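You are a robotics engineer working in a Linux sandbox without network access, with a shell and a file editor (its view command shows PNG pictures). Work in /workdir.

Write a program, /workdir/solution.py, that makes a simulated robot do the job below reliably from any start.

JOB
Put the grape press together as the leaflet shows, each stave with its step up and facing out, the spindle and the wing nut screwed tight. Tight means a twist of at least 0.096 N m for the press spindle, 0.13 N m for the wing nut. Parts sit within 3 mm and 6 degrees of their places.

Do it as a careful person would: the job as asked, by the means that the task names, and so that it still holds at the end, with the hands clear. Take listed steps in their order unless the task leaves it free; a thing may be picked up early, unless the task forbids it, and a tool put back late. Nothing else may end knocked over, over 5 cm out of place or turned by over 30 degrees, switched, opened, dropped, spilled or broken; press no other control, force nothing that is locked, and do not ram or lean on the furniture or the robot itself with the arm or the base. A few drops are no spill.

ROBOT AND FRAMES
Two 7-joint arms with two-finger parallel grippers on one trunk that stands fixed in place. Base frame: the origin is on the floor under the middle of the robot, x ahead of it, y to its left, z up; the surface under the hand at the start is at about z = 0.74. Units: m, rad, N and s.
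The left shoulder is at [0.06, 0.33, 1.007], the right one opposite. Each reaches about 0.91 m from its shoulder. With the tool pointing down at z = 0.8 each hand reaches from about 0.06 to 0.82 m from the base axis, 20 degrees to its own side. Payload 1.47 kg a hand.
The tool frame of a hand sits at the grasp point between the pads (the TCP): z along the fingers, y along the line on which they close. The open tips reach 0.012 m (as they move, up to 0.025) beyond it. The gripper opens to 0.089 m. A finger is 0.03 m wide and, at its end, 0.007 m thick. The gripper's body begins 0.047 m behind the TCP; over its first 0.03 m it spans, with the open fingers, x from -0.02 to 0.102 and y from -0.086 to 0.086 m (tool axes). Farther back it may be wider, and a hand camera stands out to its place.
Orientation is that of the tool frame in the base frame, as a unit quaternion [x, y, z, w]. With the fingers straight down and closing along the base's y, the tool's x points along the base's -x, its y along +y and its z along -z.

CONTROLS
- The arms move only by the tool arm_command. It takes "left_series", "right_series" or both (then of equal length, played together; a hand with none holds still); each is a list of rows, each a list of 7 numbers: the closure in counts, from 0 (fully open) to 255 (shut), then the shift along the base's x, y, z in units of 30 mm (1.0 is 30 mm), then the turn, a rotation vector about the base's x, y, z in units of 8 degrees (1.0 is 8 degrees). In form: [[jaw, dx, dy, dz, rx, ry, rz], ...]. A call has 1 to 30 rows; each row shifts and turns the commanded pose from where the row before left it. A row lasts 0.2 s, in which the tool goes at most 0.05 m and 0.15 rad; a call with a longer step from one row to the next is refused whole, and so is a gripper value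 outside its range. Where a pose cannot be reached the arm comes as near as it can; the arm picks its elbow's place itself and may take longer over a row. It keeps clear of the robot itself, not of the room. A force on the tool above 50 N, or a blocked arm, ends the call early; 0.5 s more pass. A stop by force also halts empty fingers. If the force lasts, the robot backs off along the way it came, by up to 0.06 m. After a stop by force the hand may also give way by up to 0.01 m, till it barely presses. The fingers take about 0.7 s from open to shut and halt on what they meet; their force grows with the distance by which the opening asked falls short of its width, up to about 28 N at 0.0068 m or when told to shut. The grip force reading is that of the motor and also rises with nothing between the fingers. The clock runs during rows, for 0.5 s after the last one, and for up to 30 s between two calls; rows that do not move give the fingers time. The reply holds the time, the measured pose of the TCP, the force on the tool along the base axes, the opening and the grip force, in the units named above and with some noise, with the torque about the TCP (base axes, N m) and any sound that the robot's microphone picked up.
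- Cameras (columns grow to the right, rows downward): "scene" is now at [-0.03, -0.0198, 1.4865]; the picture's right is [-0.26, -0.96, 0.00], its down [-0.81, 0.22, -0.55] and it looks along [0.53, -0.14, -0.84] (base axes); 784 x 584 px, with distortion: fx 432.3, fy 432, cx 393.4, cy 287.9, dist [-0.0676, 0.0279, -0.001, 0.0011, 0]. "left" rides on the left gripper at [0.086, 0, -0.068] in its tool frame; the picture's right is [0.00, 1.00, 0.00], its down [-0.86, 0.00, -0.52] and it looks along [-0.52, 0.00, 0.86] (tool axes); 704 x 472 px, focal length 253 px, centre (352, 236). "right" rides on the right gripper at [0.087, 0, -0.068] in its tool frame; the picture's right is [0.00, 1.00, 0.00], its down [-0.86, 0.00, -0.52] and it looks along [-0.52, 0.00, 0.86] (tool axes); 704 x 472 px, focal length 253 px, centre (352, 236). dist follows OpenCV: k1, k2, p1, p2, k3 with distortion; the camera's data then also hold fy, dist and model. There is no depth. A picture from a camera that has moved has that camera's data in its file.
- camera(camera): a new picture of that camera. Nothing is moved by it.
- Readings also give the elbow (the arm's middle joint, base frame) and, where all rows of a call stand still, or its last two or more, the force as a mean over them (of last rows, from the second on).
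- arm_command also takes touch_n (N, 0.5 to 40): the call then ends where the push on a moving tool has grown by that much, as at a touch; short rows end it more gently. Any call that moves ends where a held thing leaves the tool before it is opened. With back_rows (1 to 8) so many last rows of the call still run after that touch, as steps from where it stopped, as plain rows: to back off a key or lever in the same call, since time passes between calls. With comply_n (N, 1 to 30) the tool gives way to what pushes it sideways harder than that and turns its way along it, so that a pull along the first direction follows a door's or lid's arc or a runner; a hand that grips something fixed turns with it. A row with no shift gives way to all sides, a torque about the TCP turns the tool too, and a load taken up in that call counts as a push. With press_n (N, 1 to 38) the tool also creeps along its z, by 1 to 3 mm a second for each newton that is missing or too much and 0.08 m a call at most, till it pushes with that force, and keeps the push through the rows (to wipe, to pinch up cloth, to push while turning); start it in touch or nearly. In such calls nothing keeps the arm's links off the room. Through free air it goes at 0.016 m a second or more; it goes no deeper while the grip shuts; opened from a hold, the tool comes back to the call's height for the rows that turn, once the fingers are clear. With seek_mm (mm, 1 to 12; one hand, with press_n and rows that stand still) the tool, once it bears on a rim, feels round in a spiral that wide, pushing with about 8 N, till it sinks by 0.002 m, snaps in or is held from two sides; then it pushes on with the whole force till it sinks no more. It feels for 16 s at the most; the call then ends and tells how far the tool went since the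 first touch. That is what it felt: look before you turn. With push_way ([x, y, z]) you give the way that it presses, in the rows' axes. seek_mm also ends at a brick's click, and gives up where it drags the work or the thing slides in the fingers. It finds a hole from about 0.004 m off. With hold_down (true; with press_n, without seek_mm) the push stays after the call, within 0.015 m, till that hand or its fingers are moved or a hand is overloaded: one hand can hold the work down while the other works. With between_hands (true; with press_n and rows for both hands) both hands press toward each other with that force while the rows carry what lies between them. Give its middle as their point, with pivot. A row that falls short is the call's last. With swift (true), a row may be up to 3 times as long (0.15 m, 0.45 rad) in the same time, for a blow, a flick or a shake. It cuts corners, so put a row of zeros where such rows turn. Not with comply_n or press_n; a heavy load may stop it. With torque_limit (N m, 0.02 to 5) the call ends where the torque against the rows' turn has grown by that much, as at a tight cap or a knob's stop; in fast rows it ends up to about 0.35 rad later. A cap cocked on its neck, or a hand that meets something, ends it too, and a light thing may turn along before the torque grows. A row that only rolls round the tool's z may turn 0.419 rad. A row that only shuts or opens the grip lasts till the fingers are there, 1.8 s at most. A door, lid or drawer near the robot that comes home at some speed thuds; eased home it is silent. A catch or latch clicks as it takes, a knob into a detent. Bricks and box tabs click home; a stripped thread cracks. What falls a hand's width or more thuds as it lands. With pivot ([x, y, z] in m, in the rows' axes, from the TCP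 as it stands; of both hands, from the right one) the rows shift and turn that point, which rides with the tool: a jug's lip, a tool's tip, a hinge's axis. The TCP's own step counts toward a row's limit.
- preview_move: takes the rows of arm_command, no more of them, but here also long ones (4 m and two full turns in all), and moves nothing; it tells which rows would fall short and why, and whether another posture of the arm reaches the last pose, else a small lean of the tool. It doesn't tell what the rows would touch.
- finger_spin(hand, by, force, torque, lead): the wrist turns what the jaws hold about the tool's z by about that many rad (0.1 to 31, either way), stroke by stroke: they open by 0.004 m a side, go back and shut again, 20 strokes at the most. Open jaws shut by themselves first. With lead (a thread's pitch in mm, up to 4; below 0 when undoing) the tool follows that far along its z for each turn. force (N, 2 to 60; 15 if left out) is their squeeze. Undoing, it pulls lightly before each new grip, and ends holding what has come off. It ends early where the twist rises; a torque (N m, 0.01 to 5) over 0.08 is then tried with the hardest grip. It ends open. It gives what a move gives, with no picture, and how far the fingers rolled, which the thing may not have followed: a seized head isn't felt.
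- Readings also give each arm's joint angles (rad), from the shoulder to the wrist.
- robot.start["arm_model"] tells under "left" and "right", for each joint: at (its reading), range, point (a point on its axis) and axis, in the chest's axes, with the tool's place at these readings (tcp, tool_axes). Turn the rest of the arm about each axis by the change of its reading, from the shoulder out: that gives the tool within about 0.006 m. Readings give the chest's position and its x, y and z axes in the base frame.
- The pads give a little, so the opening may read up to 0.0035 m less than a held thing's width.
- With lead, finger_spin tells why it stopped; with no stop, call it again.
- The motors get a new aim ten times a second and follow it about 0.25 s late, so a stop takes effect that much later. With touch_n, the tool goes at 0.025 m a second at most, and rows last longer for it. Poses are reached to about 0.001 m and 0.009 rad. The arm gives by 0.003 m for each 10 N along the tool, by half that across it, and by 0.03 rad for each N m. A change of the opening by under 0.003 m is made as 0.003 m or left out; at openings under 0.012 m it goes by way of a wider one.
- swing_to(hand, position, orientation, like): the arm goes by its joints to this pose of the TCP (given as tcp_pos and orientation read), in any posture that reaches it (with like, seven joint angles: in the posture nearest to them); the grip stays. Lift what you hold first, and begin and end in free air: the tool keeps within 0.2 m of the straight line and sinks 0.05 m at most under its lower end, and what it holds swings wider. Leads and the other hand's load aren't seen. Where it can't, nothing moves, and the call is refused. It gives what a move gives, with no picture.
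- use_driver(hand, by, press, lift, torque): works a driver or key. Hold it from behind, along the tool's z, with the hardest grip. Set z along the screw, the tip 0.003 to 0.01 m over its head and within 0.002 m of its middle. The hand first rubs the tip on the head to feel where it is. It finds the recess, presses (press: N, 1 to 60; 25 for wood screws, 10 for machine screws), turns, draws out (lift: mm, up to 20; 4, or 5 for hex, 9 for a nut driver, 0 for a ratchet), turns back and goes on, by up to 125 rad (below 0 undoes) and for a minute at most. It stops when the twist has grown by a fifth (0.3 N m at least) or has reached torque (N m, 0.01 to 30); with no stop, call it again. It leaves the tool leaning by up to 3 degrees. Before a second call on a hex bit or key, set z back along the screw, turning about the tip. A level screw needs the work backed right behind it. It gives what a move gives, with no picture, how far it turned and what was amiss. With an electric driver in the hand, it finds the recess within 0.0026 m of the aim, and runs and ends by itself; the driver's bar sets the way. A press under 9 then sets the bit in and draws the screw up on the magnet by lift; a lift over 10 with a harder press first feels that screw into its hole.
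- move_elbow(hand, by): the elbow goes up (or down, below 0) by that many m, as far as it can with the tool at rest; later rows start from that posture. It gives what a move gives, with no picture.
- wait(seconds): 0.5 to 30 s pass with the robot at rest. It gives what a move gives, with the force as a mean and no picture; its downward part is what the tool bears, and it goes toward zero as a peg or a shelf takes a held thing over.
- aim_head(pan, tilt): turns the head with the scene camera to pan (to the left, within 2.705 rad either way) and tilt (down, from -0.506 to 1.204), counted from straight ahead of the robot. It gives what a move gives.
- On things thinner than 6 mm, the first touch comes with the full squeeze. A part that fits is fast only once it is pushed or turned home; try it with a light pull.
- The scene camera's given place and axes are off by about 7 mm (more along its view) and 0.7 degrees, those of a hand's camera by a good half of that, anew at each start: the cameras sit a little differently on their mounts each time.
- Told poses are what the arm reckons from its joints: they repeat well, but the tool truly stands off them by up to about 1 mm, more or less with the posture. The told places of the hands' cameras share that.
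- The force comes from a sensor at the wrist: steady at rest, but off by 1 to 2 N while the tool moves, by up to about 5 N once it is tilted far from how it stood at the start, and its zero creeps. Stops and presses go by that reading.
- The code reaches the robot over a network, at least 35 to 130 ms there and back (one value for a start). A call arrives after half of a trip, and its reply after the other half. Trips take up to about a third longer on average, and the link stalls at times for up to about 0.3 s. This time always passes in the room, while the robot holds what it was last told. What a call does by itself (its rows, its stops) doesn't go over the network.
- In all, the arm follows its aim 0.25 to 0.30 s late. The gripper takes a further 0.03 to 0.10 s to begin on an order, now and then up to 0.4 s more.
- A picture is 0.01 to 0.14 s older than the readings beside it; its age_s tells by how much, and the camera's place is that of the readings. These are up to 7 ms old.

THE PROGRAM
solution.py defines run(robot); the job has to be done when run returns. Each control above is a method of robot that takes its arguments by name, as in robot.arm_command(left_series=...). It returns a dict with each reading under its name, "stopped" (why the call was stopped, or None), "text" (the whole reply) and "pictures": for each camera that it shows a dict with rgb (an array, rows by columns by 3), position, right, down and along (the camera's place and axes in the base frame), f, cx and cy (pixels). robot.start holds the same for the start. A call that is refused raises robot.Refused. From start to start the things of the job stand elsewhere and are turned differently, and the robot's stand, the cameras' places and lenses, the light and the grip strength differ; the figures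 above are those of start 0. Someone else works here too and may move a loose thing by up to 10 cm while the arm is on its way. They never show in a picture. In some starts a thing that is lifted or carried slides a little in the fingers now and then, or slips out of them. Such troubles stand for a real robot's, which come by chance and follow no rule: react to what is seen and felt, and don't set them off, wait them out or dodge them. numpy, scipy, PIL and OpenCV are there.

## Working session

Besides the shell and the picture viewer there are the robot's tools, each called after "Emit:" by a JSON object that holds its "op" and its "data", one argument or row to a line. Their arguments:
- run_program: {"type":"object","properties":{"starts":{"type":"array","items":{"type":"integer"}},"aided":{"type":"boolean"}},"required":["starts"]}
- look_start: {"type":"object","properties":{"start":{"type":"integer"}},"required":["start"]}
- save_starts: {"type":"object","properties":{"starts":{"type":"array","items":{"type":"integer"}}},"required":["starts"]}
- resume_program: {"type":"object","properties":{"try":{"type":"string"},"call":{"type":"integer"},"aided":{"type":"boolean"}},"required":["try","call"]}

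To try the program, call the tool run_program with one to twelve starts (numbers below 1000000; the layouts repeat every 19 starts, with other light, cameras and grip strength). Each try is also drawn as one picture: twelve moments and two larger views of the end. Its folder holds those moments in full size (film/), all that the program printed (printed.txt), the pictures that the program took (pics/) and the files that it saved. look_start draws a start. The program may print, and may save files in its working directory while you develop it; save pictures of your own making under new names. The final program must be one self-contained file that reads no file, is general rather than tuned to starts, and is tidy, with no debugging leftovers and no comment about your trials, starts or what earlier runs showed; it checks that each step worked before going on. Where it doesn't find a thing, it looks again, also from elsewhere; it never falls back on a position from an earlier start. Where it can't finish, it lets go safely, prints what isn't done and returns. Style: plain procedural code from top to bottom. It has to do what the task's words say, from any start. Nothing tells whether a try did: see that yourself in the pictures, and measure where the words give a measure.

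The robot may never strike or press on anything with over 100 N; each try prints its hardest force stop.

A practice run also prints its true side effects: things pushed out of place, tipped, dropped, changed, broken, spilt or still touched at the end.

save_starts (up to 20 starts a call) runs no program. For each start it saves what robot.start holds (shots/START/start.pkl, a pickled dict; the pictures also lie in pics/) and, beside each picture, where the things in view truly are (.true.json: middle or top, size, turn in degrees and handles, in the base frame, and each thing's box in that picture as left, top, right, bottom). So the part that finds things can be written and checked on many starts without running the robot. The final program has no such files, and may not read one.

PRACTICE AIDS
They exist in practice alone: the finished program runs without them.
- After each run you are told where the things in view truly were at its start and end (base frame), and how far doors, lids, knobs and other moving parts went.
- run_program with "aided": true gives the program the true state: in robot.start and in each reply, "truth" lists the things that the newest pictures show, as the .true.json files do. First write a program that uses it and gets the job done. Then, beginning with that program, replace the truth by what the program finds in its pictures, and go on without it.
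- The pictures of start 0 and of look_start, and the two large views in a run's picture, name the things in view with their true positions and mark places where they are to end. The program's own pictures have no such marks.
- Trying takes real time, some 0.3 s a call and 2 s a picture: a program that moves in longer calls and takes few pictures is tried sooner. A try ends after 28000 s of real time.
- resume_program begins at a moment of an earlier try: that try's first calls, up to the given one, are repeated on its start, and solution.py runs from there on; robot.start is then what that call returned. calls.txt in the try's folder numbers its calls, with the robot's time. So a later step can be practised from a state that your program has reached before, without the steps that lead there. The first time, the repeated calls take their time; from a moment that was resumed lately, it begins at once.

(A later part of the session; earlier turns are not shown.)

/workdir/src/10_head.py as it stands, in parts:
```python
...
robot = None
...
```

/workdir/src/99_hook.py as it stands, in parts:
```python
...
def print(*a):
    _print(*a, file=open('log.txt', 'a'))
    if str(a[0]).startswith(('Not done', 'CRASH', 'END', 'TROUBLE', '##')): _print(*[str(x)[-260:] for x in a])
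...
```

```bash
cd /workdir && awk '/STEP 16 the spindle/{c++} c==1' runs/053_start197/log.txt | cut -c1-210 | head -48; echo ======; awk '/STEP 16 the spindle/{c++} c==1' runs/054_start197/log.txt | cut -c1-210 | head -40;  echo ======; awk '/STEP 16 the spindle/{c++} c==1' runs/053_start196/log.txt | cut -c1-210 | head -32
```

```text
STEP 16 the spindle  call 575 cpu 177
 c576 1172 l travel/swing [299.5 359.7 1099.9|0.3 t0.4] F[0.2, -0.6, 0.3] T[0.12, 0.02, 0.02] w14.0 
 c577 1174 r travel/swing [587.6 -478.5 940.1|104.2 t0.2] F[0.0, 0.7, 0.1] T[-0.08, 0.0, 0.02] w22.1 
 c578 1176 r sight/travel [587.3 -478.8 923.4|104.2 t0.0] F[0.1, 0.5, 0.3] T[-0.06, 0.01, 0.02] w22.1 
 c579 1177 r sight/set_jaws [587.4 -478.8 923.4|104.2 t0.0] F[0.1, 0.5, 0.2] T[-0.06, 0.0, 0.01] w35.9 
   FIT v580 sight/refit spindle's stand [587.1 -479.1 740.0|14.5 t0.0] q0.91 moved [0.1 -0.2 -0.2|0.3 t0.0]
 c581 1179 r fetch/grasp [586.5 -478.6 888.3|104.2 t0.0] F[-0.1, 0.6, 0.2] T[-0.08, -0.02, 0.02] w35.9 
 c582 1182 r fetch/grasp [587.1 -479.0 858.0|104.2 t0.0] F[-0.1, 0.6, 0.1] T[-0.06, -0.01, 0.02] w35.9 
 c583 1183 r fetch/grasp [587.1 -479.2 848.2|104.2 t0.0] F[-0.1, 0.5, 0.1] T[-0.06, -0.02, 0.02] w35.9 
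 c584 1185 r grasp/set_jaws [587.2 -479.2 848.4|104.2 t0.2] F[0.3, 0.5, 0.3] T[-0.04, -0.04, 0.02] w16.1 
 c585 1188 r grasp/rise [587.3 -479.1 908.0|104.2 t0.0] F[-0.1, 0.6, -1.9] T[-0.07, -0.02, 0.01] w16.1 
 c586 1190 r bring/travel [587.1 -479.2 1056.2|104.2 t0.0] F[0.1, 0.5, -2.2] T[-0.05, 0.01, 0.01] w16.1 
 c587 1192 r travel/swing [562.3 -92.1 1055.9|164.4 t0.1] F[-0.1, 0.5, -2.0] T[-0.06, -0.02, 0.02] w16.1 
 c588 1196 r bring/travel [562.0 -90.9 957.8|164.3 t0.1] F[-0.3, 0.6, -2.2] T[-0.06, -0.06, 0.01] w16.1 
   FIT v589 bring/see_press press [561.0 -89.7 740.2|-0.5 t0.0] q0.75 moved [-0.3 0.5 -0.0|-0.8 t0.0]
 c590 1201 r screw_in_spindle/set_in [562.4 -89.2 905.9|164.4 t0.1] F[-0.1, 0.4, -1.7] T[-0.03, -0.03, 0.02] w16.1 
 c591 1202 r screw_in_spindle/set_in [560.9 -89.1 906.3|164.4 t0.1] F[-0.1, 0.5, -1.9] T[-0.06, -0.02, 0.02] w16.1 
 c592 1205 r sink/rise [560.9 -89.6 897.1|164.4 t0.1] F[-0.1, 0.7, -0.5] T[-0.06, -0.02, 0.02] w16.1 
 c593 1207 r sink/rise [560.9 -89.5 897.1|164.4 t0.0] F[-0.1, 0.6, 0.0] T[-0.07, -0.03, 0.02] w16.1 
  SET spindle right calls 4 off [ 0.2  0.2 -0.3]
 c594 1208 r screw_down/set_jaws [560.9 -89.5 897.1|164.4 t0.0] F[0.0, 0.6, 0.1] T[-0.08, -0.03, 0.02] w16.1 
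 c595 1212 r stroke/turn [561.2 -89.3 895.1|-15.2 t0.2] F[-0.5, 0.6, -1.2] T[-0.07, 0.02, 0.02] w16.1 
 c596 1213 r sink/rise [561.2 -89.3 895.4|-15.1 t0.2] F[-0.2, 0.6, -1.9] T[-0.07, -0.05, 0.01] w16.1 
 c597 1215 r screw_down/rise [560.7 -89.5 901.6|-15.1 t0.2] F[-0.1, 0.5, -2.2] T[-0.07, -0.03, 0.01] w16.1 
TROUBLE c597 the thread of the spindle didn't catch
 c598 1218 r put_down/travel [560.6 -89.4 1056.9|-15.1 t0.2] F[-0.1, 0.6, -2.1] T[-0.06, -0.03, 0.01] w16.1 
 c599 1221 r travel/swing [587.3 -479.1 1056.5|104.5 t0.3] F[-0.1, 0.8, -2.1] T[-0.08, -0.02, 0.01] w16.1 
 c600 1224 r put_down/travel [587.4 -479.0 918.2|104.4 t0.3] F[-0.3, 0.5, -2.0] T[-0.05, -0.05, 0.02] w16.1 
 c601 1227 r put_down/set_in [587.0 -478.9 895.5|104.4 t0.3] F[-0.3, 0.5, -2.0] T[-0.04, -0.05, 0.02] w16.1 
 c602 1228 r put_down/set_in [587.1 -478.9 895.7|104.4 t0.3] F[-0.3, 0.5, -2.1] T[-0.04, -0.06, 0.02] w16.1 
 c603 1232 r sink/rise [586.6 -479.0 885.2|104.4 t0.1] F[-0.1, 0.5, -1.9] T[-0.05, -0.02, 0.01] w16.1 ['stopped in row 16 (right hand): TOUCH']
 c604 1234 r set_in/rise [586.8 -478.6 891.0|104.4 t0.3] F[-0.1, 0.4, -2.1] T[-0.04, -0.03, 0.01] w16.1 
 c605 1235 r put_down/set_in [586.8 -479.8 891.4|104.4 t0.3] F[0.0, 0.2, -2.2] T[-0.01, -0.01, 0.01] w16.1 
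 c606 1237 r sink/rise [586.9 -480.4 885.1|104.4 t0.3] F[-0.1, 0.6, -1.9] T[-0.06, -0.02, 0.01] w16.1 ['stopped in row 10 (right hand): TOUCH']
 c607 1239 r set_in/rise [587.2 -480.6 891.2|104.4 t0.3] F[0.0, 0.5, -2.2] T[-0.06, -0.02, 0.01] w16.1 
 c608 1240 r put_down/set_in [587.5 -479.5 891.4|104.4 t0.3] F[-0.1, 0.5, -2.1] T[-0.04, -0.03, 0.01] w16.1 
 c609 1243 r sink/rise [587.4 -479.2 885.0|104.4 t0.1] F[0.0, 0.3, -2.0] T[-0.01, -0.01, 0.02] w16.1 ['stopped in row 10 (right hand): TOUCH']
 c610 1244 r set_in/rise [587.8 -479.3 891.0|104.4 t0.3] F[0.1, 0.5, -2.2] T[-0.05, 0.0, 0.01] w16.1 
 c611 1245 r put_down/set_in [586.7 -478.2 891.3|104.4 t0.3] F[0.0, 0.4, -2.1] T[-0.04, -0.01, 0.01] w16.1 
 c612 1248 r sink/rise [586.7 -477.4 885.3|104.4 t0.1] F[-0.1, 0.4, -1.9] T[-0.03, -0.03, 0.02] w16.1 ['stopped in row 10 (right hand): TOUCH']
 c613 1249 r set_in/rise [586.6 -477.3 891.2|104.4 t0.3] F[0.1, 0.4, -2.1] T[-0.03, 0.0, 0.01] w16.1 
 c614 1251 r put_down/set_in [586.1 -480.5 890.7|104.4 t0.3] F[0.0, 0.4, -2.0] T[-0.04, -0.01, 0.02] w16.1 
 c615 1254 r sink/rise [586.0 -480.4 885.1|104.4 t0.3] F[-0.1, 0.5, -2.0] T[-0.05, -0.04, 0.02] w16.1 ['stopped in row 11 (right hand): TOUCH']
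 c616 1255 r set_in/rise [586.0 -480.5 890.4|104.4 t0.3] F[-0.3, 0.5, -2.1] T[-0.04, -0.04, 0.01] w16.1 
 c617 1256 r put_down/set_in [587.5 -478.5 890.5|104.4 t0.3] F[0.0, 0.2, -2.2] T[-0.01, -0.01, 0.01] w16.1 
 c618 1259 r sink/rise [587.7 -477.8 884.8|104.4 t0.1] F[0.0, 0.6, -1.9] T[-0.07, -0.01, 0.02] w16.1 ['stopped in row 10 (right hand): TOUCH']
 c619 1260 r set_in/rise [587.5 -477.5 891.2|104.4 t0.3] F[0.1, 0.6, -2.0] T[-0.06, 0.0, 0.01] w16.1 
 c620 1262 r put_down/set_in [588.1 -481.0 890.5|104.4 t0.3] F[0.1, 0.6, -2.1] T[-0.06, 0.0, 0.01] w16.1 
======
======
STEP 16 the spindle  call 457 cpu 131
 c458 918 l travel/swing [300.1 360.1 1099.9|0.1 t0.3] F[-0.2, -0.6, 0.4] T[0.09, -0.03, 0.01] w14.8 
 c459 920 r travel/swing [516.5 -491.1 939.7|81.6 t0.2] F[0.5, -0.6, 0.4] T[0.07, 0.07, 0.02] w29.5 
 c460 921 r sight/travel [516.0 -490.7 922.7|81.6 t0.2] F[0.6, -0.6, 0.4] T[0.08, 0.08, 0.04] w29.5 
 c461 923 r sight/set_jaws [516.0 -490.7 922.7|81.6 t0.1] F[0.6, -0.7, 0.3] T[0.09, 0.08, 0.03] w35.6 
   FIT v462 sight/refit spindle's stand [515.9 -491.0 739.5|6.2 t0.0] q0.91 moved [-0.0 0.6 0.1|0.8 t0.0]
 c463 924 r fetch/grasp [515.9 -490.6 887.6|81.1 t0.3] F[0.5, -0.5, 0.4] T[0.05, 0.07, 0.03] w35.6 
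 c464 927 r fetch/grasp [516.4 -490.9 857.6|81.1 t0.1] F[0.5, -0.6, 0.3] T[0.08, 0.08, 0.04] w35.6 
 c465 929 r fetch/grasp [516.4 -490.8 847.3|81.1 t0.3] F[0.6, -0.7, 0.4] T[0.09, 0.07, 0.02] w35.6 
 c466 930 r grasp/set_jaws [516.5 -490.8 847.5|81.1 t0.1] F[0.8, -0.7, 0.6] T[0.08, 0.08, 0.03] w15.7 
 c467 933 r grasp/rise [516.0 -490.8 907.9|81.1 t0.3] F[0.6, -0.5, -1.7] T[0.06, 0.07, 0.01] w15.7 
 c468 935 r bring/travel [515.9 -490.8 1056.5|81.1 t0.3] F[0.5, -0.6, -1.7] T[0.07, 0.06, 0.03] w15.7 
 c469 937 r travel/swing [561.9 -42.9 1055.0|164.7 t0.3] F[0.6, -0.6, -2.3] T[0.08, 0.1, 0.02] w15.7 
 c470 941 r bring/travel [561.1 -40.3 957.4|164.7 t0.1] F[0.6, -0.7, -2.0] T[0.08, 0.09, 0.02] w15.7 
   FIT v471 bring/see_press press [561.1 -40.0 739.7|-0.6 t0.0] q0.69 moved [-0.6 -0.2 0.3|-0.6 t0.0]
 c472 946 r screw_in_spindle/set_in [561.5 -40.9 904.8|164.7 t0.1] F[0.5, -0.7, -1.7] T[0.09, 0.07, 0.03] w15.7 
 c473 947 r screw_in_spindle/set_in [560.6 -39.9 905.1|164.7 t0.1] F[0.6, -0.7, -1.6] T[0.08, 0.09, 0.03] w15.7 
 c474 950 r sink/rise [561.4 -39.7 897.5|164.7 t0.2] F[1.8, -0.4, -1.4] T[0.12, 0.01, 0.01] w15.7 ['stopped in row 13 (right hand): TOUCH']
 c475 952 r sink/rise [561.4 -39.7 897.5|164.7 t0.1] F[-1.0, -1.8, 3.2] T[0.06, 0.1, 0.02] w15.7 
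  SET spindle right calls 4 off [-0.4  0.4  1. ]
 c476 953 r screw_down/set_jaws [561.4 -39.7 897.5|164.7 t0.1] F[-1.0, -1.8, 3.3] T[0.06, 0.09, 0.01] w15.7 
 c477 958 r stroke/turn [562.5 -40.2 896.6|-15.3 t0.1] F[0.8, -1.8, 4.7] T[0.05, 0.12, 0.04] w15.7 
 c478 959 r sink/rise [562.4 -40.3 896.6|-15.3 t0.3] F[3.5, -0.7, 0.3] T[0.11, 0.03, 0.03] w15.7 
 c479 960 r screw_down/rise [562.4 -40.3 896.6|-15.3 t0.3] F[4.4, -0.1, -1.5] T[0.13, -0.01, 0.03] w15.7 ['stopped in row 4 (right hand): TOUCH']
 c480 961 r sink/rise [562.4 -40.3 896.6|-15.3 t0.3] F[4.4, -0.2, -1.5] T[0.12, -0.02, 0.03] w15.7 
 c481 963 r screw_down/set_jaws [561.5 -40.1 896.5|-15.3 t0.4] F[0.5, -0.8, 0.5] T[0.09, 0.07, 0.02] w30.1 
 c482 965 r screw_in_spindle/screw_down [561.3 -39.8 896.3|164.8 t0.4] F[0.4, -0.8, 0.4] T[0.1, 0.06, 0.03] w30.1 
 c483 967 r screw_down/set_jaws [561.3 -39.9 896.3|164.8 t0.4] F[0.3, -1.3, 0.5] T[0.1, 0.05, 0.03] w15.7 
 c484 971 r stroke/turn [562.5 -40.2 895.5|-15.7 t0.0] F[3.5, -0.1, 0.6] T[0.11, 0.09, 0.03] w15.7 
 c485 972 r screw_down/set_jaws [561.4 -40.2 895.4|-15.2 t0.0] F[0.4, -0.9, 0.6] T[0.12, 0.05, 0.03] w30.1 
 c486 975 r screw_in_spindle/screw_down [561.3 -40.3 895.6|164.5 t0.5] F[0.4, -0.7, 0.5] T[0.08, 0.06, 0.03] w30.1 
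 c487 977 r screw_down/set_jaws [561.4 -40.1 895.6|164.5 t0.5] F[0.7, 0.1, 0.5] T[0.09, 0.03, 0.03] w15.7 
```

```bash
cd /workdir && cat > solution.py <<'E'
import numpy as np
def show(tag, r):
    print(tag, np.round(np.array(r['right_tcp_pos'])*1000,1), 'F', r['right_wrist_force'], 'T', r['right_ft_torque'], 'w', r['right_grip_width'], 'g', r['right_grasp_force'], r['stopped'])
def run(robot):
    show('start', robot.start)
    robot.camera(camera='right')
    Z=[255,0,0,0,0,0,0]
    for i in range(4):
        r=robot.arm_command(right_series=[[255,0,0,-0.002/24/0.03,0,0,-15/8]]*3+[Z,Z]); show('turn %d'%i, r)
        robot.camera(camera='right')
    r=robot.arm_command(right_series=[[255,0,0,0.001/0.03,0,0,0]]*8+[Z,Z], touch_n=5); show('pull', r)
    robot.camera(camera='right')
E
```

```text
(no output)
```

Emit:
{"op": "resume_program", "data": {
  "try": "055_start214",
  "call": 478
}}

```text
start 214: the program ran to its end; ended at 993 s after 11 calls; force stops 0; side effects: pr spindle is still touched; picture: runs/056_start214/film.png
truly, at the start (base frame, m): press base middle [0.449, -0.14, 0.774], turned -90.0 degrees; drain disc middle [0.335, -0.63, 0.748], turned -147.0 degrees; pocket hoop middle [0.495, -0.39, 0.751], turned -90.0 degrees; oak stave middle [0.532, 0.268, 0.798], turned -92.0 degrees; oak stave middle [0.53, 0.218, 0.798], turned -92.0 degrees; oak stave middle [0.528, 0.168, 0.798], turned -92.0 degrees; oak stave middle [0.526, 0.118, 0.798], turned -92.0 degrees; oak stave middle [0.524, 0.068, 0.798], turned -92.0 degrees; oak stave middle [0.521, 0.018, 0.798], turned -92.0 degrees; oak stave middle [0.592, 0.266, 0.798], turned -92.0 degrees; oak stave middle [0.59, 0.216, 0.798], turned -92.0 degrees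; oak stave middle [0.588, 0.166, 0.798], turned -92.0 degrees; oak stave middle [0.586, 0.116, 0.798], turned -92.0 degrees; oak stave middle [0.584, 0.066, 0.798], turned -92.0 degrees; oak stave middle [0.581, 0.016, 0.798], turned -92.0 degrees; top hoop middle [0.324, 0.099, 0.75], turned 169.0 degrees
truly, at the end (base frame, m): press base middle [0.449, -0.14, 0.774], turned -90.0 degrees; drain disc middle [0.462, -0.14, 0.788], turned -49.0 degrees; pocket hoop middle [0.462, -0.139, 0.791], turned -90.0 degrees; oak stave middle [0.398, -0.175, 0.832], turned -60.0 degrees; oak stave middle [0.462, -0.066, 0.832], turned 180.0 degrees; oak stave middle [0.499, -0.075, 0.832], turned 150.0 degrees; oak stave middle [0.536, -0.139, 0.832], turned 90.0 degrees; oak stave middle [0.498, -0.204, 0.833], turned 30.0 degrees; oak stave middle [0.461, -0.213, 0.832], turned 0.0 degrees; oak stave middle [0.426, -0.074, 0.832], turned -151.0 degrees; oak stave middle [0.399, -0.102, 0.832], turned -120.0 degrees; oak stave middle [0.388, -0.139, 0.832], turned -90.0 degrees; oak stave middle [0.424, -0.203, 0.832], turned -30.0 degrees; oak stave middle [0.526, -0.102, 0.832], turned 120.0 degrees; oak stave middle [0.526, -0.177, 0.833], turned 60.0 degrees; top hoop middle [0.462, -0.14, 0.877], turned 91.0 degrees
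start [ 461.  -140.3  896.4] F [0.3, -0.1, -1.5] T [0.02, 0.09, 0.01] w 0.0159 g 22.5 None
turn 0 [ 461.7 -139.7  896.7] F [1.0, 0.4, -0.2] T [0.06, 0.03, 0.02] w 0.0159 g 23.1 None
turn 1 [ 461.1 -140.8  896.6] F [1.1, -0.7, 0.3] T [-0.05, 0.02, 0.01] w 0.0159 g 22.6 None
turn 2 [ 461.3 -140.4  896.6] F [1.1, -0.7, 0.2] T [-0.06, 0.02, 0.02] w 0.0159 g 23.1 None
turn 3 [ 461.1 -140.2  896.5] F [0.6, -0.8, 2.7] T [-0.02, 0.11, 0.02] w 0.0159 g 22.6 None
pull [ 461.2 -139.9  903.1] F [0.6, -0.1, -1.8] T [0.0, 0.08, 0.01] w 0.0159 g 23.2 None
```

```bash
cd /workdir && cp old/final_055.py solution.py && ls runs | tail -2 && ls runs/056*/pics
```

```text
055_start215
056_start214
529_right.json
529_right.png
531_right.json
531_right.png
533_right.json
533_right.png
535_right.json
535_right.png
537_right.json
537_right.png
539_right.json
539_right.png
```

```bash
cd /workdir && python3 - <<'E'
import cv2,numpy as np
L=[('055_start214',521)]+[('056_start214',n) for n in (529,531,533,535,537,539)]
ims=[]
for r,n in L:
    im=cv2.imread(f'runs/{r}/pics/{n}_right.png')[150:472,280:430]
    im=cv2.resize(im,None,fx=1.8,fy=1.8,interpolation=cv2.INTER_CUBIC)
    ims.append(cv2.putText(im,f'{n}',(5,20),0,0.7,(0,255,0),2))
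ims.append(ims[0]*0)
cv2.imwrite('pics/m.png',np.vstack([np.hstack(ims[i:i+4]) for i in range(0,8,4)]))
E
for r in runs/053_start*; do echo $r; awk '/STEP 16 the spindle/{c++} c==1' $r/log.txt | grep -E "grasp/set_jaws|grasp/rise|sink/rise|stroke/turn|SET" | head -8 | cut -c1-150; done
```

```text
runs/053_start194
 c504 1012 r grasp/set_jaws [470.2 -550.6 848.4|82.9 t0.1] F[0.7, 0.6, 0.3] T[-0.1, 0.07, -0.02] w16.1 
 c505 1015 r grasp/rise [470.2 -550.4 908.4|82.9 t0.0] F[0.4, 0.4, -2.3] T[-0.06, 0.05, -0.02] w16.1 
 c512 1030 r sink/rise [461.4 -139.3 898.3|164.9 t0.1] F[1.1, 1.1, -2.6] T[-0.08, 0.08, -0.01] w16.1 ['stopped in row 10 (right hand): TOUCH']
 c513 1032 r sink/rise [461.5 -139.3 898.3|164.9 t0.1] F[-1.6, -0.5, 3.2] T[-0.1, 0.16, -0.01] w16.1 
  SET spindle right calls 4 off [-0.3  0.4  0.7]
 c515 1036 r stroke/turn [461.4 -139.4 897.5|-14.9 t0.1] F[-1.6, 0.0, 3.4] T[-0.08, 0.18, 0.0] w16.1 
 c516 1038 r sink/rise [461.4 -139.4 897.5|-14.9 t0.1] F[1.0, 0.9, -2.4] T[-0.05, 0.09, -0.01] w16.1 
 c518 1040 r sink/rise [461.4 -139.4 897.5|-14.9 t0.1] F[1.0, 0.8, -3.1] T[-0.06, 0.13, -0.01] w16.1 
runs/053_start195
 c426 887 r grasp/set_jaws [517.7 -539.6 848.1|90.3 t0.2] F[0.6, 0.2, -0.2] T[-0.02, 0.07, -0.01] w16.0 
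 c427 889 r grasp/rise [517.7 -539.9 907.9|90.3 t0.2] F[0.5, 0.1, -2.3] T[0.01, 0.06, -0.01] w16.0 
 c434 905 r sink/rise [461.2 -139.5 897.8|164.9 t0.3] F[0.5, 0.0, -2.6] T[-0.03, 0.06, -0.02] w16.0 ['stopped in row 12 (right hand): TOUCH']
 c435 907 r sink/rise [461.2 -139.5 897.8|164.9 t0.3] F[-1.7, -1.3, 3.3] T[-0.02, 0.15, -0.02] w16.0 
  SET spindle right calls 4 off [ 0.4 -0.3  0.6]
 c437 912 r stroke/turn [462.5 -140.0 896.9|-15.5 t0.5] F[2.4, -0.6, 3.4] T[-0.07, 0.09, 0.01] w16.0 
 c438 914 r sink/rise [462.5 -140.1 896.9|-15.5 t0.6] F[4.5, 0.5, -0.7] T[-0.05, 0.02, -0.01] w16.0 
 c440 916 r sink/rise [462.6 -140.1 896.9|-15.5 t0.5] F[3.6, 1.2, -2.4] T[-0.04, -0.1, -0.01] w16.0 
runs/053_start196
 c466 930 r grasp/set_jaws [516.5 -490.8 847.5|81.1 t0.1] F[0.8, -0.7, 0.6] T[0.08, 0.08, 0.03] w15.7 
 c467 933 r grasp/rise [516.0 -490.8 907.9|81.1 t0.3] F[0.6, -0.5, -1.7] T[0.06, 0.07, 0.01] w15.7 
 c474 950 r sink/rise [561.4 -39.7 897.5|164.7 t0.2] F[1.8, -0.4, -1.4] T[0.12, 0.01, 0.01] w15.7 ['stopped in row 13 (right hand): TOUCH']
 c475 952 r sink/rise [561.4 -39.7 897.5|164.7 t0.1] F[-1.0, -1.8, 3.2] T[0.06, 0.1, 0.02] w15.7 
  SET spindle right calls 4 off [-0.4  0.4  1. ]
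 c477 958 r stroke/turn [562.5 -40.2 896.6|-15.3 t0.1] F[0.8, -1.8, 4.7] T[0.05, 0.12, 0.04] w15.7 
 c478 959 r sink/rise [562.4 -40.3 896.6|-15.3 t0.3] F[3.5, -0.7, 0.3] T[0.11, 0.03, 0.03] w15.7 
 c480 961 r sink/rise [562.4 -40.3 896.6|-15.3 t0.3] F[4.4, -0.2, -1.5] T[0.12, -0.02, 0.03] w15.7 
runs/053_start197
 c584 1185 r grasp/set_jaws [587.2 -479.2 848.4|104.2 t0.2] F[0.3, 0.5, 0.3] T[-0.04, -0.04, 0.02] w16.1 
 c585 1188 r grasp/rise [587.3 -479.1 908.0|104.2 t0.0] F[-0.1, 0.6, -1.9] T[-0.07, -0.02, 0.01] w16.1 
 c592 1205 r sink/rise [560.9 -89.6 897.1|164.4 t0.1] F[-0.1, 0.7, -0.5] T[-0.06, -0.02, 0.02] w16.1 
 c593 1207 r sink/rise [560.9 -89.5 897.1|164.4 t0.0] F[-0.1, 0.6, 0.0] T[-0.07, -0.03, 0.02] w16.1 
  SET spindle right calls 4 off [ 0.2  0.2 -0.3]
 c595 1212 r stroke/turn [561.2 -89.3 895.1|-15.2 t0.2] F[-0.5, 0.6, -1.2] T[-0.07, 0.02, 0.02] w16.1 
 c596 1213 r sink/rise [561.2 -89.3 895.4|-15.1 t0.2] F[-0.2, 0.6, -1.9] T[-0.07, -0.05, 0.01] w16.1 
 c603 1232 r sink/rise [586.6 -479.0 885.2|104.4 t0.1] F[-0.1, 0.5, -1.9] T[-0.05, -0.02, 0.01] w16.1 ['stopped in row 16 (right hand): TOUCH']
runs/053_start198
 c449 936 r grasp/set_jaws [575.0 -453.3 847.7|102.0 t0.2] F[0.4, -0.3, 0.5] T[0.05, 0.04, 0.02] w15.6 
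 c450 939 r grasp/rise [574.9 -452.7 907.7|102.0 t0.1] F[0.4, 0.0, -2.0] T[0.0, 0.05, 0.01] w15.6 
 c457 954 r sink/rise [512.5 -40.2 897.3|164.9 t0.1] F[0.2, 0.3, -2.3] T[0.03, 0.01, 0.03] w15.6 ['stopped in row 9 (right hand): TOUCH']
 c458 956 r sink/rise [512.6 -40.1 897.3|164.9 t0.1] F[-1.8, -1.4, 2.8] T[0.01, 0.09, 0.03] w15.6 
  SET spindle right calls 4 off [0.  0.  1.3]
 c460 960 r stroke/turn [511.8 -39.9 896.5|-14.9 t0.2] F[-3.4, -0.5, 4.8] T[-0.02, 0.09, 0.02] w15.6 
 c461 962 r sink/rise [511.7 -39.9 896.5|-14.9 t0.2] F[-1.0, 2.0, -1.6] T[0.07, 0.01, 0.03] w15.6 
 c463 965 r sink/rise [511.8 -39.9 896.5|-15.1 t0.3] F[-2.4, 0.5, -2.1] T[0.04, 0.05, 0.01] w15.6 
runs/053_start199
 c439 908 r grasp/set_jaws [431.9 -507.6 848.2|79.8 t0.2] F[0.6, 0.8, -0.4] T[-0.13, 0.05, -0.02] w15.6 
 c440 911 r grasp/rise [432.1 -507.5 908.4|79.8 t0.2] F[0.0, 1.1, -2.8] T[-0.19, -0.01, -0.02] w15.6 
 c447 928 r sink/rise [462.1 -40.7 898.5|164.9 t0.3] F[1.8, 3.7, -3.5] T[-0.12, -0.05, -0.03] w15.6 ['stopped in row 10 (right hand): TOUCH']
 c448 930 r sink/rise [462.1 -40.7 898.5|164.9 t0.3] F[2.1, 2.7, 1.8] T[-0.17, -0.01, -0.03] w15.6 
  SET spindle right calls 4 off [-0.3  0.5  1.3]
 c450 934 r stroke/turn [462.1 -40.8 897.4|-15.1 t0.3] F[-0.2, 2.0, 4.1] T[-0.26, 0.01, -0.02] w15.6 
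 c451 935 r sink/rise [462.0 -40.9 897.4|-15.1 t0.3] F[3.9, 4.1, -1.4] T[-0.21, -0.04, -0.02] w15.6 
 c453 938 r sink/rise [462.0 -40.9 897.4|-15.1 t0.2] F[2.3, 4.0, -3.3] T[-0.14, -0.02, -0.02] w15.6 
runs/053_start200
 c538 1084 r grasp/set_jaws [524.8 -477.4 847.2|89.6 t0.1] F[0.4, -1.2, 0.6] T[0.18, 0.02, -0.02] w16.0 
 c539 1086 r grasp/rise [524.6 -478.1 907.5|89.6 t0.1] F[-0.2, -0.9, -1.7] T[0.12, -0.04, -0.02] w16.0 
 c546 1102 r sink/rise [561.5 -40.4 897.3|164.5 t0.0] F[0.5, -1.4, -2.1] T[0.21, 0.0, -0.03] w16.0 ['stopped in row 10 (right hand): TOUCH']
 c547 1103 r sink/rise [561.4 -40.3 897.3|164.5 t0.1] F[2.0, -2.3, 2.9] T[0.2, 0.09, -0.02] w16.0 
  SET spindle right calls 4 off [-0.7 -0.1  0.7]
 c549 1108 r stroke/turn [562.2 -40.5 896.5|-15.7 t0.0] F[2.0, -1.8, 3.8] T[0.12, 0.05, -0.04] w16.0 
 c550 1109 r sink/rise [562.2 -40.5 896.5|-15.6 t0.0] F[3.7, -1.1, 0.5] T[0.18, 0.0, -0.04] w16.0 
 c552 1112 r sink/rise [562.2 -40.5 896.5|-15.6 t0.0] F[4.7, -0.4, -1.0] T[0.17, -0.02, -0.04] w16.0 
runs/053_start201
 c445 894 r grasp/set_jaws [580.3 -499.3 848.3|89.0 t0.3] F[1.3, -0.5, 0.6] T[0.07, 0.17, -0.01] w15.7 
 c446 897 r grasp/rise [579.6 -499.4 907.7|89.0 t0.3] F[1.1, -0.5, -1.9] T[0.06, 0.17, 0.0] w15.7 
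 c453 913 r sink/rise [511.3 -40.2 898.1|164.1 t0.3] F[1.0, -0.3, -2.3] T[0.06, 0.2, 0.0] w15.7 ['stopped in row 8 (right hand): TOUCH']
 c454 915 r sink/rise [511.3 -40.1 898.1|164.1 t0.3] F[-0.7, -1.8, 3.4] T[0.03, 0.26, 0.01] w15.7 
  SET spindle right calls 4 off [ 0.7 -0.2  1. ]
 c456 920 r stroke/turn [512.2 -40.6 897.1|-16.2 t0.5] F[0.7, -0.8, 5.0] T[-0.02, 0.23, 0.01] w15.7 
 c457 921 r sink/rise [512.1 -40.6 897.1|-16.0 t0.5] F[3.5, 0.7, 0.2] T[0.04, 0.14, -0.03] w15.7 
 c459 924 r sink/rise [512.1 -40.6 897.1|-16.0 t0.6] F[4.6, 1.4, -1.7] T[0.06, 0.13, -0.02] w15.7 
runs/053_start202
 c816 1580 r grasp/set_jaws [627.2 -491.5 848.4|94.0 t0.2] F[0.7, -0.2, 0.1] T[0.06, 0.07, -0.01] w15.5 
 c817 1583 r grasp/rise [626.9 -491.1 908.0|94.0 t0.2] F[0.2, 0.2, -2.1] T[0.02, 0.02, -0.01] w15.5 
 c824 1600 r sink/rise [557.6 -36.1 898.3|163.2 t0.2] F[1.2, 0.1, -2.6] T[0.05, 0.08, -0.02] w15.5 ['stopped in row 10 (right hand): TOUCH']
 c825 1601 r sink/rise [557.5 -36.1 898.3|163.2 t0.3] F[2.4, -0.5, 2.6] T[0.01, 0.12, -0.01] w15.5 
  SET spindle right calls 4 off [-0.9  0.9  1. ]
 c827 1606 r stroke/turn [557.7 -36.2 897.4|-16.7 t0.3] F[1.9, -0.7, 4.5] T[-0.06, 0.07, 0.0] w15.5 
 c828 1608 r sink/rise [557.7 -36.2 897.4|-16.7 t0.3] F[3.9, 0.5, -0.1] T[0.0, -0.03, 0.0] w15.5 
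 c830 1610 r sink/rise [557.7 -36.2 897.4|-16.7 t0.4] F[4.7, 0.8, -1.9] T[0.01, -0.06, -0.01] w15.5 
runs/053_start203
 c649 1251 r grasp/set_jaws [521.8 -541.1 848.4|94.5 t0.3] F[-0.5, -0.3, 0.3] T[0.03, -0.09, 0.0] w16.1 
 c650 1254 r grasp/rise [522.0 -540.5 908.1|94.5 t0.2] F[-0.7, -0.3, -2.2] T[0.05, -0.11, -0.01] w16.1 
 c657 1269 r sink/rise [513.6 -90.6 898.4|164.9 t0.2] F[-0.2, 0.1, -1.8] T[0.05, -0.1, 0.01] w16.1 ['stopped in row 12 (right hand): TOUCH']
 c658 1270 r sink/rise [513.7 -90.5 898.4|164.9 t0.1] F[-2.5, -1.3, 3.6] T[0.0, -0.02, 0.01] w16.1 
  SET spindle right calls 4 off [-0.3  0.1  0.8]
 c660 1275 r stroke/turn [512.4 -90.0 897.7|-14.9 t0.1] F[-5.1, -2.1, 6.1] T[0.01, 0.01, 0.01] w16.1 
 c661 1276 r sink/rise [512.4 -90.0 897.7|-14.9 t0.2] F[-2.9, -0.5, -1.2] T[0.09, -0.06, 0.02] w16.1 
 c663 1279 r sink/rise [512.4 -90.0 897.7|-14.9 t0.2] F[-3.4, -0.5, -2.7] T[0.07, 0.0, -0.01] w16.1 
runs/053_start204
 c488 983 r grasp/set_jaws [425.0 -489.6 848.0|84.6 t0.1] F[0.2, 0.6, -0.3] T[-0.08, -0.02, 0.01] w15.7 
 c489 985 r grasp/rise [424.8 -489.7 907.7|84.6 t0.1] F[0.2, 0.4, -2.9] T[-0.05, 0.03, 0.01] w15.7 
 c496 1002 r sink/rise [466.7 -92.5 897.9|163.6 t0.2] F[0.3, 0.6, -3.5] T[-0.09, 0.04, 0.0] w15.7 ['stopped in row 10 (right hand): TOUCH']
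 c497 1004 r sink/rise [466.8 -92.5 897.9|163.6 t0.2] F[-1.8, -0.6, 2.3] T[-0.15, 0.14, 0.0] w15.7 
  SET spindle right calls 4 off [0.1 0.2 1. ]
 c499 1008 r stroke/turn [466.7 -92.4 896.9|-16.3 t0.3] F[-3.0, -1.4, 4.6] T[-0.12, 0.11, 0.02] w15.7 
 c500 1010 r sink/rise [466.6 -92.5 896.9|-16.3 t0.3] F[-0.2, 0.0, -0.4] T[-0.05, 0.02, 0.02] w15.7 
 c502 1012 r sink/rise [466.6 -92.5 896.9|-16.3 t0.3] F[0.5, 0.7, -3.4] T[-0.04, 0.03, 0.01] w15.7 
runs/053_start205
 c547 1108 r grasp/set_jaws [515.5 -584.6 847.8|92.3 t0.4] F[0.5, -0.7, -0.5] T[0.07, -0.13, 0.01] w15.5 
 c548 1111 r grasp/rise [515.7 -584.5 907.7|92.3 t0.1] F[-0.5, -0.2, -2.9] T[0.04, -0.07, 0.01] w15.5 
 c555 1126 r sink/rise [490.0 -132.1 897.3|163.4 t0.2] F[-0.3, -0.4, -3.1] T[0.11, -0.11, 0.01] w15.5 ['stopped in row 9 (right hand): TOUCH']
 c556 1128 r sink/rise [489.9 -132.1 897.3|163.4 t0.2] F[1.6, 1.1, 1.9] T[0.05, -0.06, 0.01] w15.5 
  SET spindle right calls 4 off [-1.1  0.7  1. ]
 c558 1133 r stroke/turn [489.5 -132.2 896.2|-16.2 t0.3] F[-1.4, 1.4, 4.7] T[-0.05, -0.02, 0.02] w15.5 
 c559 1134 r sink/rise [489.5 -132.2 896.3|-16.2 t0.3] F[1.2, 2.8, -0.3] T[-0.02, -0.12, 0.02] w15.5 
 c561 1136 r sink/rise [489.5 -132.1 896.3|-16.3 t0.4] F[0.2, 0.7, -3.3] T[-0.01, -0.1, 0.02] w15.5 
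```

View /workdir/pics/m.png

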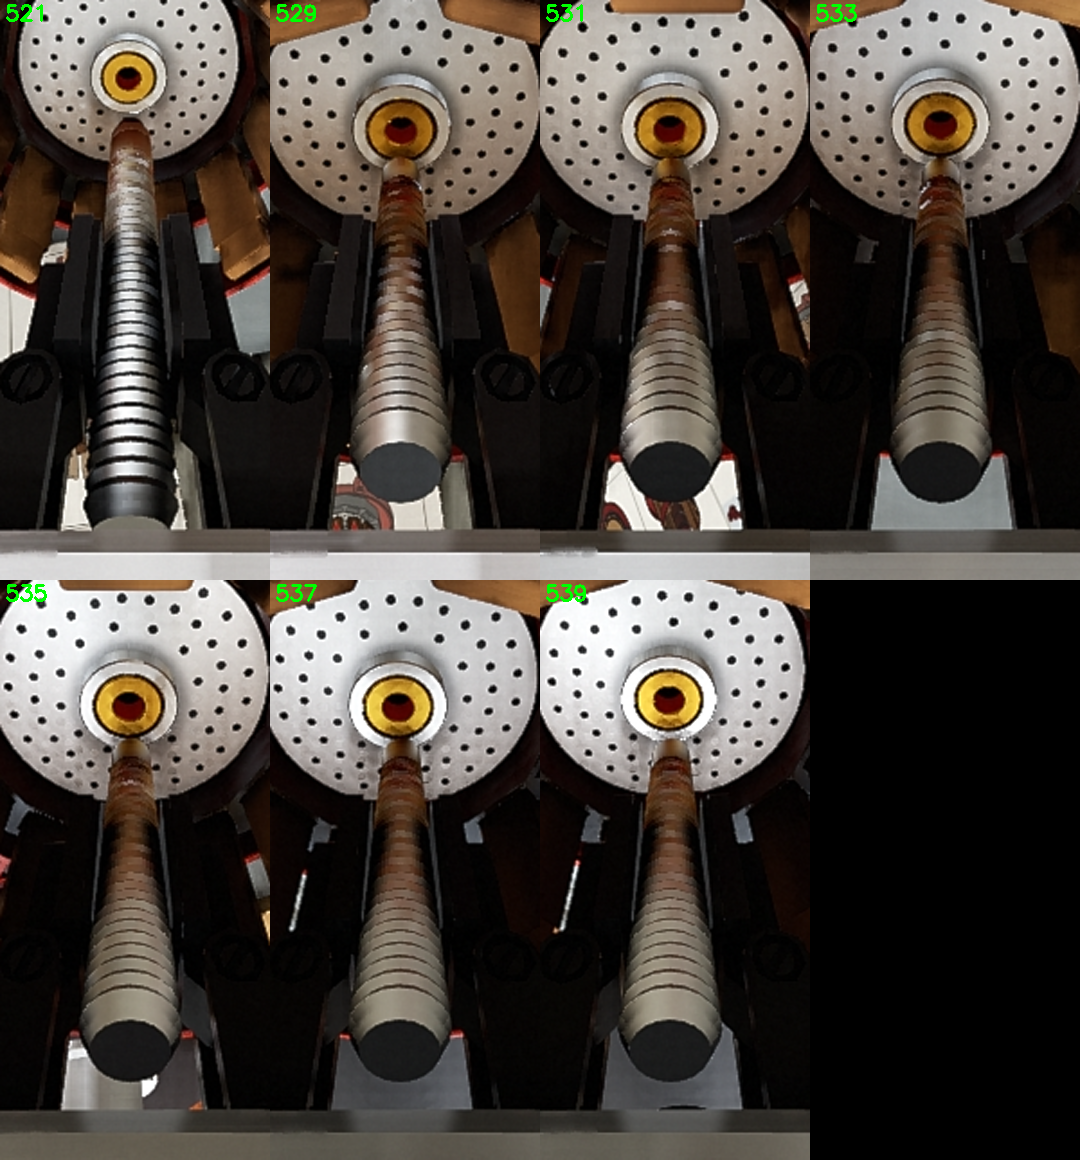

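```bash
cd /workdir && sed -n 75,127p solution.py && sed -n 162,180p solution.py && sed -n '/^# -* *pictures/,/^def scan/p' solution.py | head -10; grep -n "^# ---" solution.py; sed -n 290,470p solution.py
```

```text
def heading(angle):
    return np.array([np.cos(np.radians(angle)), np.sin(np.radians(angle)), 0.0])


def apart(a, b):
    """The level distance between two poses."""
    return np.linalg.norm(a[:2, 3] - b[:2, 3])


# ---------------------------------------------------------------- shapes of the parts

def polygon(apothem, sides=0, x=0.0, y=0.0, turn=0.0):
    """Corners of a regular polygon with a side facing along x; without a number of sides, of a circle."""
    sides = sides or max(12, int(apothem * 3000))
    angles = (np.arange(sides) + 0.5) * 2 * np.pi / sides + np.radians(turn)
    return np.c_[np.cos(angles), np.sin(angles)] * apothem / np.cos(np.pi / sides) + [x, y]


def rectangle(x0, x1, y0, y1, turn=0.0):
    return np.array([[x0, y0], [x1, y0], [x1, y1], [x0, y1]]) @ pose_of(yaw=turn)[:2, :2].T


def line(a, b):
    """Samples of a straight edge: rows of a point and the direction there."""
    a, b = np.array(a, float), np.array(b, float)
    length = np.linalg.norm(b - a)
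    count = max(1, int(length / 0.002))
    along = (np.arange(count)[:, None] + 1) / (count + 1)
    return np.c_[a + along * (b - a), np.tile((b - a) / length, (count, 1))]


def outline(corners, z):
    return np.vstack([line([*a, z], [*b, z]) for a, b in zip(corners, np.roll(corners, -1, axis=0))])


def ring(radius, z, sides=0, **where):
    return outline(polygon(radius, sides, **where), z)


def prism(corners, z0, z1):
    """A convex solid: rows of an outward normal and its offset."""
    steps = np.roll(corners, -1, axis=0) - corners
    normals = np.c_[steps[:, 1], -steps[:, 0]] / np.linalg.norm(steps, axis=1)[:, None]
    walls = np.c_[normals, np.zeros(len(corners)), (normals * corners).sum(1)]
    return np.vstack([walls, [0, 0, 1, z1], [0, 0, -1, -z0]])


def cylinder(radius, z0, z1):
    return prism(polygon(radius, 16), z0, z1)


def lies(turns, width, radius, depth, heights, lean=30, slant=0):
    """Ways for a part to lie, each with the turn that brings its underside to x, that radius from its axis.

    The fingers reach past the axis by depth. With the first grip the part can be raised to within slant of upright.
    """
    grips = [pose_of(pitch=-90) @ aim((z, 0, 0.015 * abs(np.sin(np.radians(pitch))) - depth), facing, pitch)
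             for z in heights for pitch in (-lean, 0, lean) for facing in (0, 180)]
    return [dict(turn=pose_of(yaw=turn), width=width, radius=radius, slant=slant, grips=grips) for turn in turns]


def flanks(radius, z0, z1):
    """The outline of a cylinder that is seen from x."""
    return np.vstack([line([0, y, z0], [0, y, z1]) for y in (radius, -radius)])


def ridges(z0, z1, step):
    """Samples of the spindle's thread, seen from x."""
    return np.array([[0.008, 0, z, 0, 1, 0] for z in np.arange(z0, z1, step)])

32:# ---------------------------------------------------------------- poses
86:# ---------------------------------------------------------------- shapes of the parts
301:# ---------------------------------------------------------------- seeing
493:# ---------------------------------------------------------------- moving
674:# ---------------------------------------------------------------- finding the parts
846:# ---------------------------------------------------------------- handling a part
1115:# ---------------------------------------------------------------- a part that has fallen
1284:# ---------------------------------------------------------------- the staves
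1371:# ---------------------------------------------------------------- the threads
1464:# ---------------------------------------------------------------- the job
def rack_with(slots):
    """The rack with staves in these slots."""
    rails = [rectangle(0.0129, 0.0471, -0.1502, 0.1502, turn) for turn in (0, 180)]
    edges = [outline(rail, 0.0258) for rail in rails]
    edges += [np.vstack([moved(SLOTS[slot], outline(corners, z)) for slot in slots[half::2]])
              for corners, z in ((STAVE_TENON, 0.105), (STAVE_BODY, 0.0868)) for half in range(min(2, len(slots)))]
    solids = [solid for slot in slots for solid in moved_solids(SLOTS[slot], STAVE["solids"])]
    return shape("stave rack", edges, solids + [prism(rail, 0, 0.0258) for rail in rails], yaws=range(90, 270, 2),
                 bulk=prism(rectangle(-0.048, 0.048, -0.151, 0.151), 0, 0.111 if slots else 0.026),
                 echoes=[pose_of((x, y, 0)) for x in (0, -0.06, 0.06) for y in (0, -0.05, 0.05, -0.1, 0.1)])

# ---------------------------------------------------------------- seeing

def tip_depth(width):
    """How far the fingertips reach beyond the TCP at this opening."""
    return np.sqrt(0.055 ** 2 - (width / 2 - 0.009) ** 2) - 0.030


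def finger_solids(width):
    tip, half = tip_depth(width), width / 2
    solids = [prism(rectangle(-0.03, 0.04, -0.1, 0.1), -0.1, -0.045)]
    for turn in (0, 180):
        solids.append(prism(rectangle(-0.018, 0.018, half - 0.0005, half + 0.011, turn), -0.06, tip + 0.002))
        solids.append(prism(rectangle(-0.020, 0.020, half - 0.0005, half + 0.020, turn), -0.06, tip - 0.014))
        solids.append(prism(rectangle(-0.022, 0.022, half - 0.0005, 0.1, turn), -0.06, tip - 0.040))
    return solids


def told_camera(picture):
    pose = pose_of(picture["position"])
    pose[:3, :3] = Rotation.from_matrix(np.c_[picture["right"], picture["down"], picture["along"]]).as_matrix()
    return pose


def make_view(hand, picture, width):
    image = 255 * (np.asarray(picture["rgb"], np.float32) / 255) ** 0.7
    told = told_camera(picture)
    tool = told @ inverse(state[hand]["camera"])
    return dict(hand=hand, image=cv2.GaussianBlur(image, (0, 0), 0.6), told=told, tool=tool,
                f=picture["f"], centre=np.array([picture["cx"] - 0.5, picture["cy"] - 0.5]),
                solids=moved_solids(tool, finger_solids(width)))


def camera_of(view):
    return view["told"] @ nudge(state[view["hand"]]["mount"])


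def project(view, points):
    local = carry(inverse(camera_of(view)), points)
    return local[..., :2] / np.maximum(local[..., 2:], 0.005) * view["f"] + view["centre"]


def project_edges(view, points, directions):
    """Pixels of edge samples, and the edges' unit normals in the picture."""
    pixels = project(view, points)
    along = project(view, points + directions * 1e-4) - pixels
    return pixels, along[..., ::-1] * [1, -1] / (np.linalg.norm(along, axis=-1, keepdims=True) + 1e-9)


def in_picture(view, pixels):
    return ((pixels > 5) & (pixels < np.array(view["image"].shape[1::-1]) - 6)).all(-1)


def cover(eye, points, solids):
    """For each point, the share of the way to the eye at which the last of the solids is left, or 0."""
    rays = eye - points
    result = np.zeros(len(points))
    for solid in solids:
        slope = rays @ solid[:, :3].T + 1e-12
        crossing = (solid[:, 3] - 0.0004 - points @ solid[:, :3].T) / slope
        enter = np.where(slope < 0, crossing, 0).max(1)
        leave = np.where(slope > 0, crossing, 1).min(1)
        result = np.maximum(result, leave * (enter < leave))
    return result


def hidden(eye, points, solids):
    return cover(eye, points, solids) > 0


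def edge_field(view):
    """Per pixel, the direction of the edge as a doubled angle, with a length near 1 on any clear edge."""
    if "field" not in view:
        gx, gy = (cv2.Sobel(view["image"], cv2.CV_32F, *order) / 8 for order in ((1, 0), (0, 1)))
        xx, yy, xy = (gx * gx).sum(2), (gy * gy).sum(2), (gx * gy).sum(2)
        scale = (xx + yy + cv2.GaussianBlur(xx + yy, (0, 0), 2)) / 2 + 25
        view["field"] = cv2.GaussianBlur(np.dstack([(xx - yy) / scale, 2 * xy / scale]), (0, 0), 0.8)
    return view["field"]


def edge_agreement(view, x, y, z, dx, dy, dz):
    """How well the picture agrees with these edge samples, given in the camera's frame, and the field at them."""
    f, cx, cy = np.float32([view["f"], *view["centre"]])
    depth = np.maximum(z, 0.005)
    u, v = x / depth, y / depth
    du, dv = dx - u * dz, dy - v * dz
    seen = cv2.remap(edge_field(view), u * f + cx, v * f + cy, cv2.INTER_LINEAR)
    return (seen[..., 0] * (dv * dv - du * du) - seen[..., 1] * 2 * du * dv) / (du * du + dv * dv + 1e-9), seen


def edge_scores(view, part, pose, places, solids=()):
    """How well the picture agrees with the edges of the part, turned as in pose, at each of the places."""
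    edges = moved(pose, part["sparse"])
    edges = edges[~hidden(camera_of(view)[:3, 3], edges[:, :3], [*moved_solids(pose, part["solids"]), *solids])]
    if not len(edges):
        return np.zeros(len(places))
    to_camera = inverse(camera_of(view))
    samples = moved(to_camera, edges).T.astype(np.float32)
    shifts = ((places - pose[:3, 3]) @ to_camera[:3, :3].T).astype(np.float32)
    scores = [edge_agreement(view, *(samples[:3, None] + shift.T[..., None]), *samples[3:])[0].sum(1)
              for shift in np.array_split(shifts, len(places) // 300 + 1)]
    return np.concatenate(scores) / max(10, len(edges))


def agreement(view, part, pose, solids=()):
    return edge_scores(view, part, pose, pose[None, :3, 3], solids)[0]


def grid(centre, span, step, heights=(0.0,)):
    xs = np.arange(-round(span / step), round(span / step) + 1) * step
    return np.stack(np.meshgrid(xs, xs, heights), -1).reshape(-1, 3) + centre


def search(view, part, poses, places, solids=()):
    """For each of the places, the best score among the turns of these poses, and which pose gave it."""
    scores = np.array([edge_scores(view, part, pose, places, solids) for pose in poses])
    return scores.max(0), scores.argmax(0)


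def best_near(view, part, pose, span, heights=(0.0,), turns=(0.0,), solids=()):
    """The pose that agrees best with the picture, up to span from the given one."""
    poses, places = [pose @ pose_of(yaw=turn) for turn in turns], grid(pose[:3, 3], span, 0.001, heights)
    scores, which = search(view, part, poses, places, solids)
    return shifted(poses[which[scores.argmax()]], *(places[scores.argmax()] - pose[:3, 3]))


def match(view, part, pose, reach, solids=()):
    """Pairs the part's visible edge samples with edges of the picture up to reach pixels away."""
    edges = moved(pose, part["edges"])
    pixels, normals = project_edges(view, edges[:, :3], edges[:, 3:])
    blocking = [*view["solids"], *moved_solids(pose, part["solids"]), *solids]
    visible = in_picture(view, pixels) & ~hidden(camera_of(view)[:3, 3], edges[:, :3], blocking)
    points, pixels, normals = part["edges"][visible, :3], pixels[visible], normals[visible]
    if not len(points):
        return dict(view=view, points=points, pixels=pixels, normals=normals, visible=0, close=0)
    steps = np.arange(-reach - 0.5, reach + 0.51, 0.25)
    probes = (pixels[:, None] + normals[:, None] * steps[:, None]).astype(np.float32)
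    colours = cv2.remap(view["image"], probes[..., 0], probes[..., 1], cv2.INTER_CUBIC)
    contrast, steps = np.linalg.norm(colours[:, 4:] - colours[:, :-4], axis=2), steps[2:-2]
    before, here, after = contrast[:, :-2], contrast[:, 1:-1], contrast[:, 2:]
    worth = np.sqrt(here) * (here >= before) * (here > after) * (here > 5) * np.exp(-0.5 * (steps[1:-1] / reach) ** 2)
    best = np.arange(len(points)), worth.argmax(1)
    a, b, c = before[best], here[best], after[best]
    offsets = steps[1:-1][best[1]] + 0.125 * (a - c) / np.minimum(a - 2 * b + c, -1e-6)
    found = worth[best] > 0
    return dict(view=view, points=points[found], pixels=(pixels + normals * offsets[:, None])[found],
                normals=normals[found], visible=len(points), close=int((found & (abs(offsets) < 0.8)).sum()))


def solve(matches, start, change, slack, tolerance, tune=False):
    """Refines the change of a pose, and with tune the camera's mount, to bring the edges onto their matches."""
    arm = state[matches[0]["view"]["hand"]]
    weight = 1 / np.r_[slack, MOUNT_SLACK if tune else [1e-9] * 6] ** 2
    for _ in range(5):
        pose = start @ nudge(change)
        normal, gradient = np.diag(weight), weight * np.r_[change, arm["mount"] * tune]
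        for found in matches:
            view, points, normals = found["view"], found["points"], found["normals"]
            to_camera = inverse(camera_of(view)) @ pose
            local = carry(to_camera, points)
            flat = local[:, :2] / local[:, 2:]
            error = ((flat * view["f"] + view["centre"] - found["pixels"]) * normals).sum(1)
            pull = np.c_[normals, -(normals * flat).sum(1)] * view["f"] / local[:, 2:]
            own = pull @ to_camera[:3, :3]
            rows = np.c_[own, np.cross(points, own), -pull, -np.cross(local, pull)]
            trust = 1 / (1 + (error / tolerance) ** 2) / 0.6 ** 2
            normal += rows.T @ (rows * trust[:, None])
            gradient += rows.T @ (error * trust)
        step = -np.linalg.solve(normal, gradient)
        change = change + step[:6]
        if tune:
```

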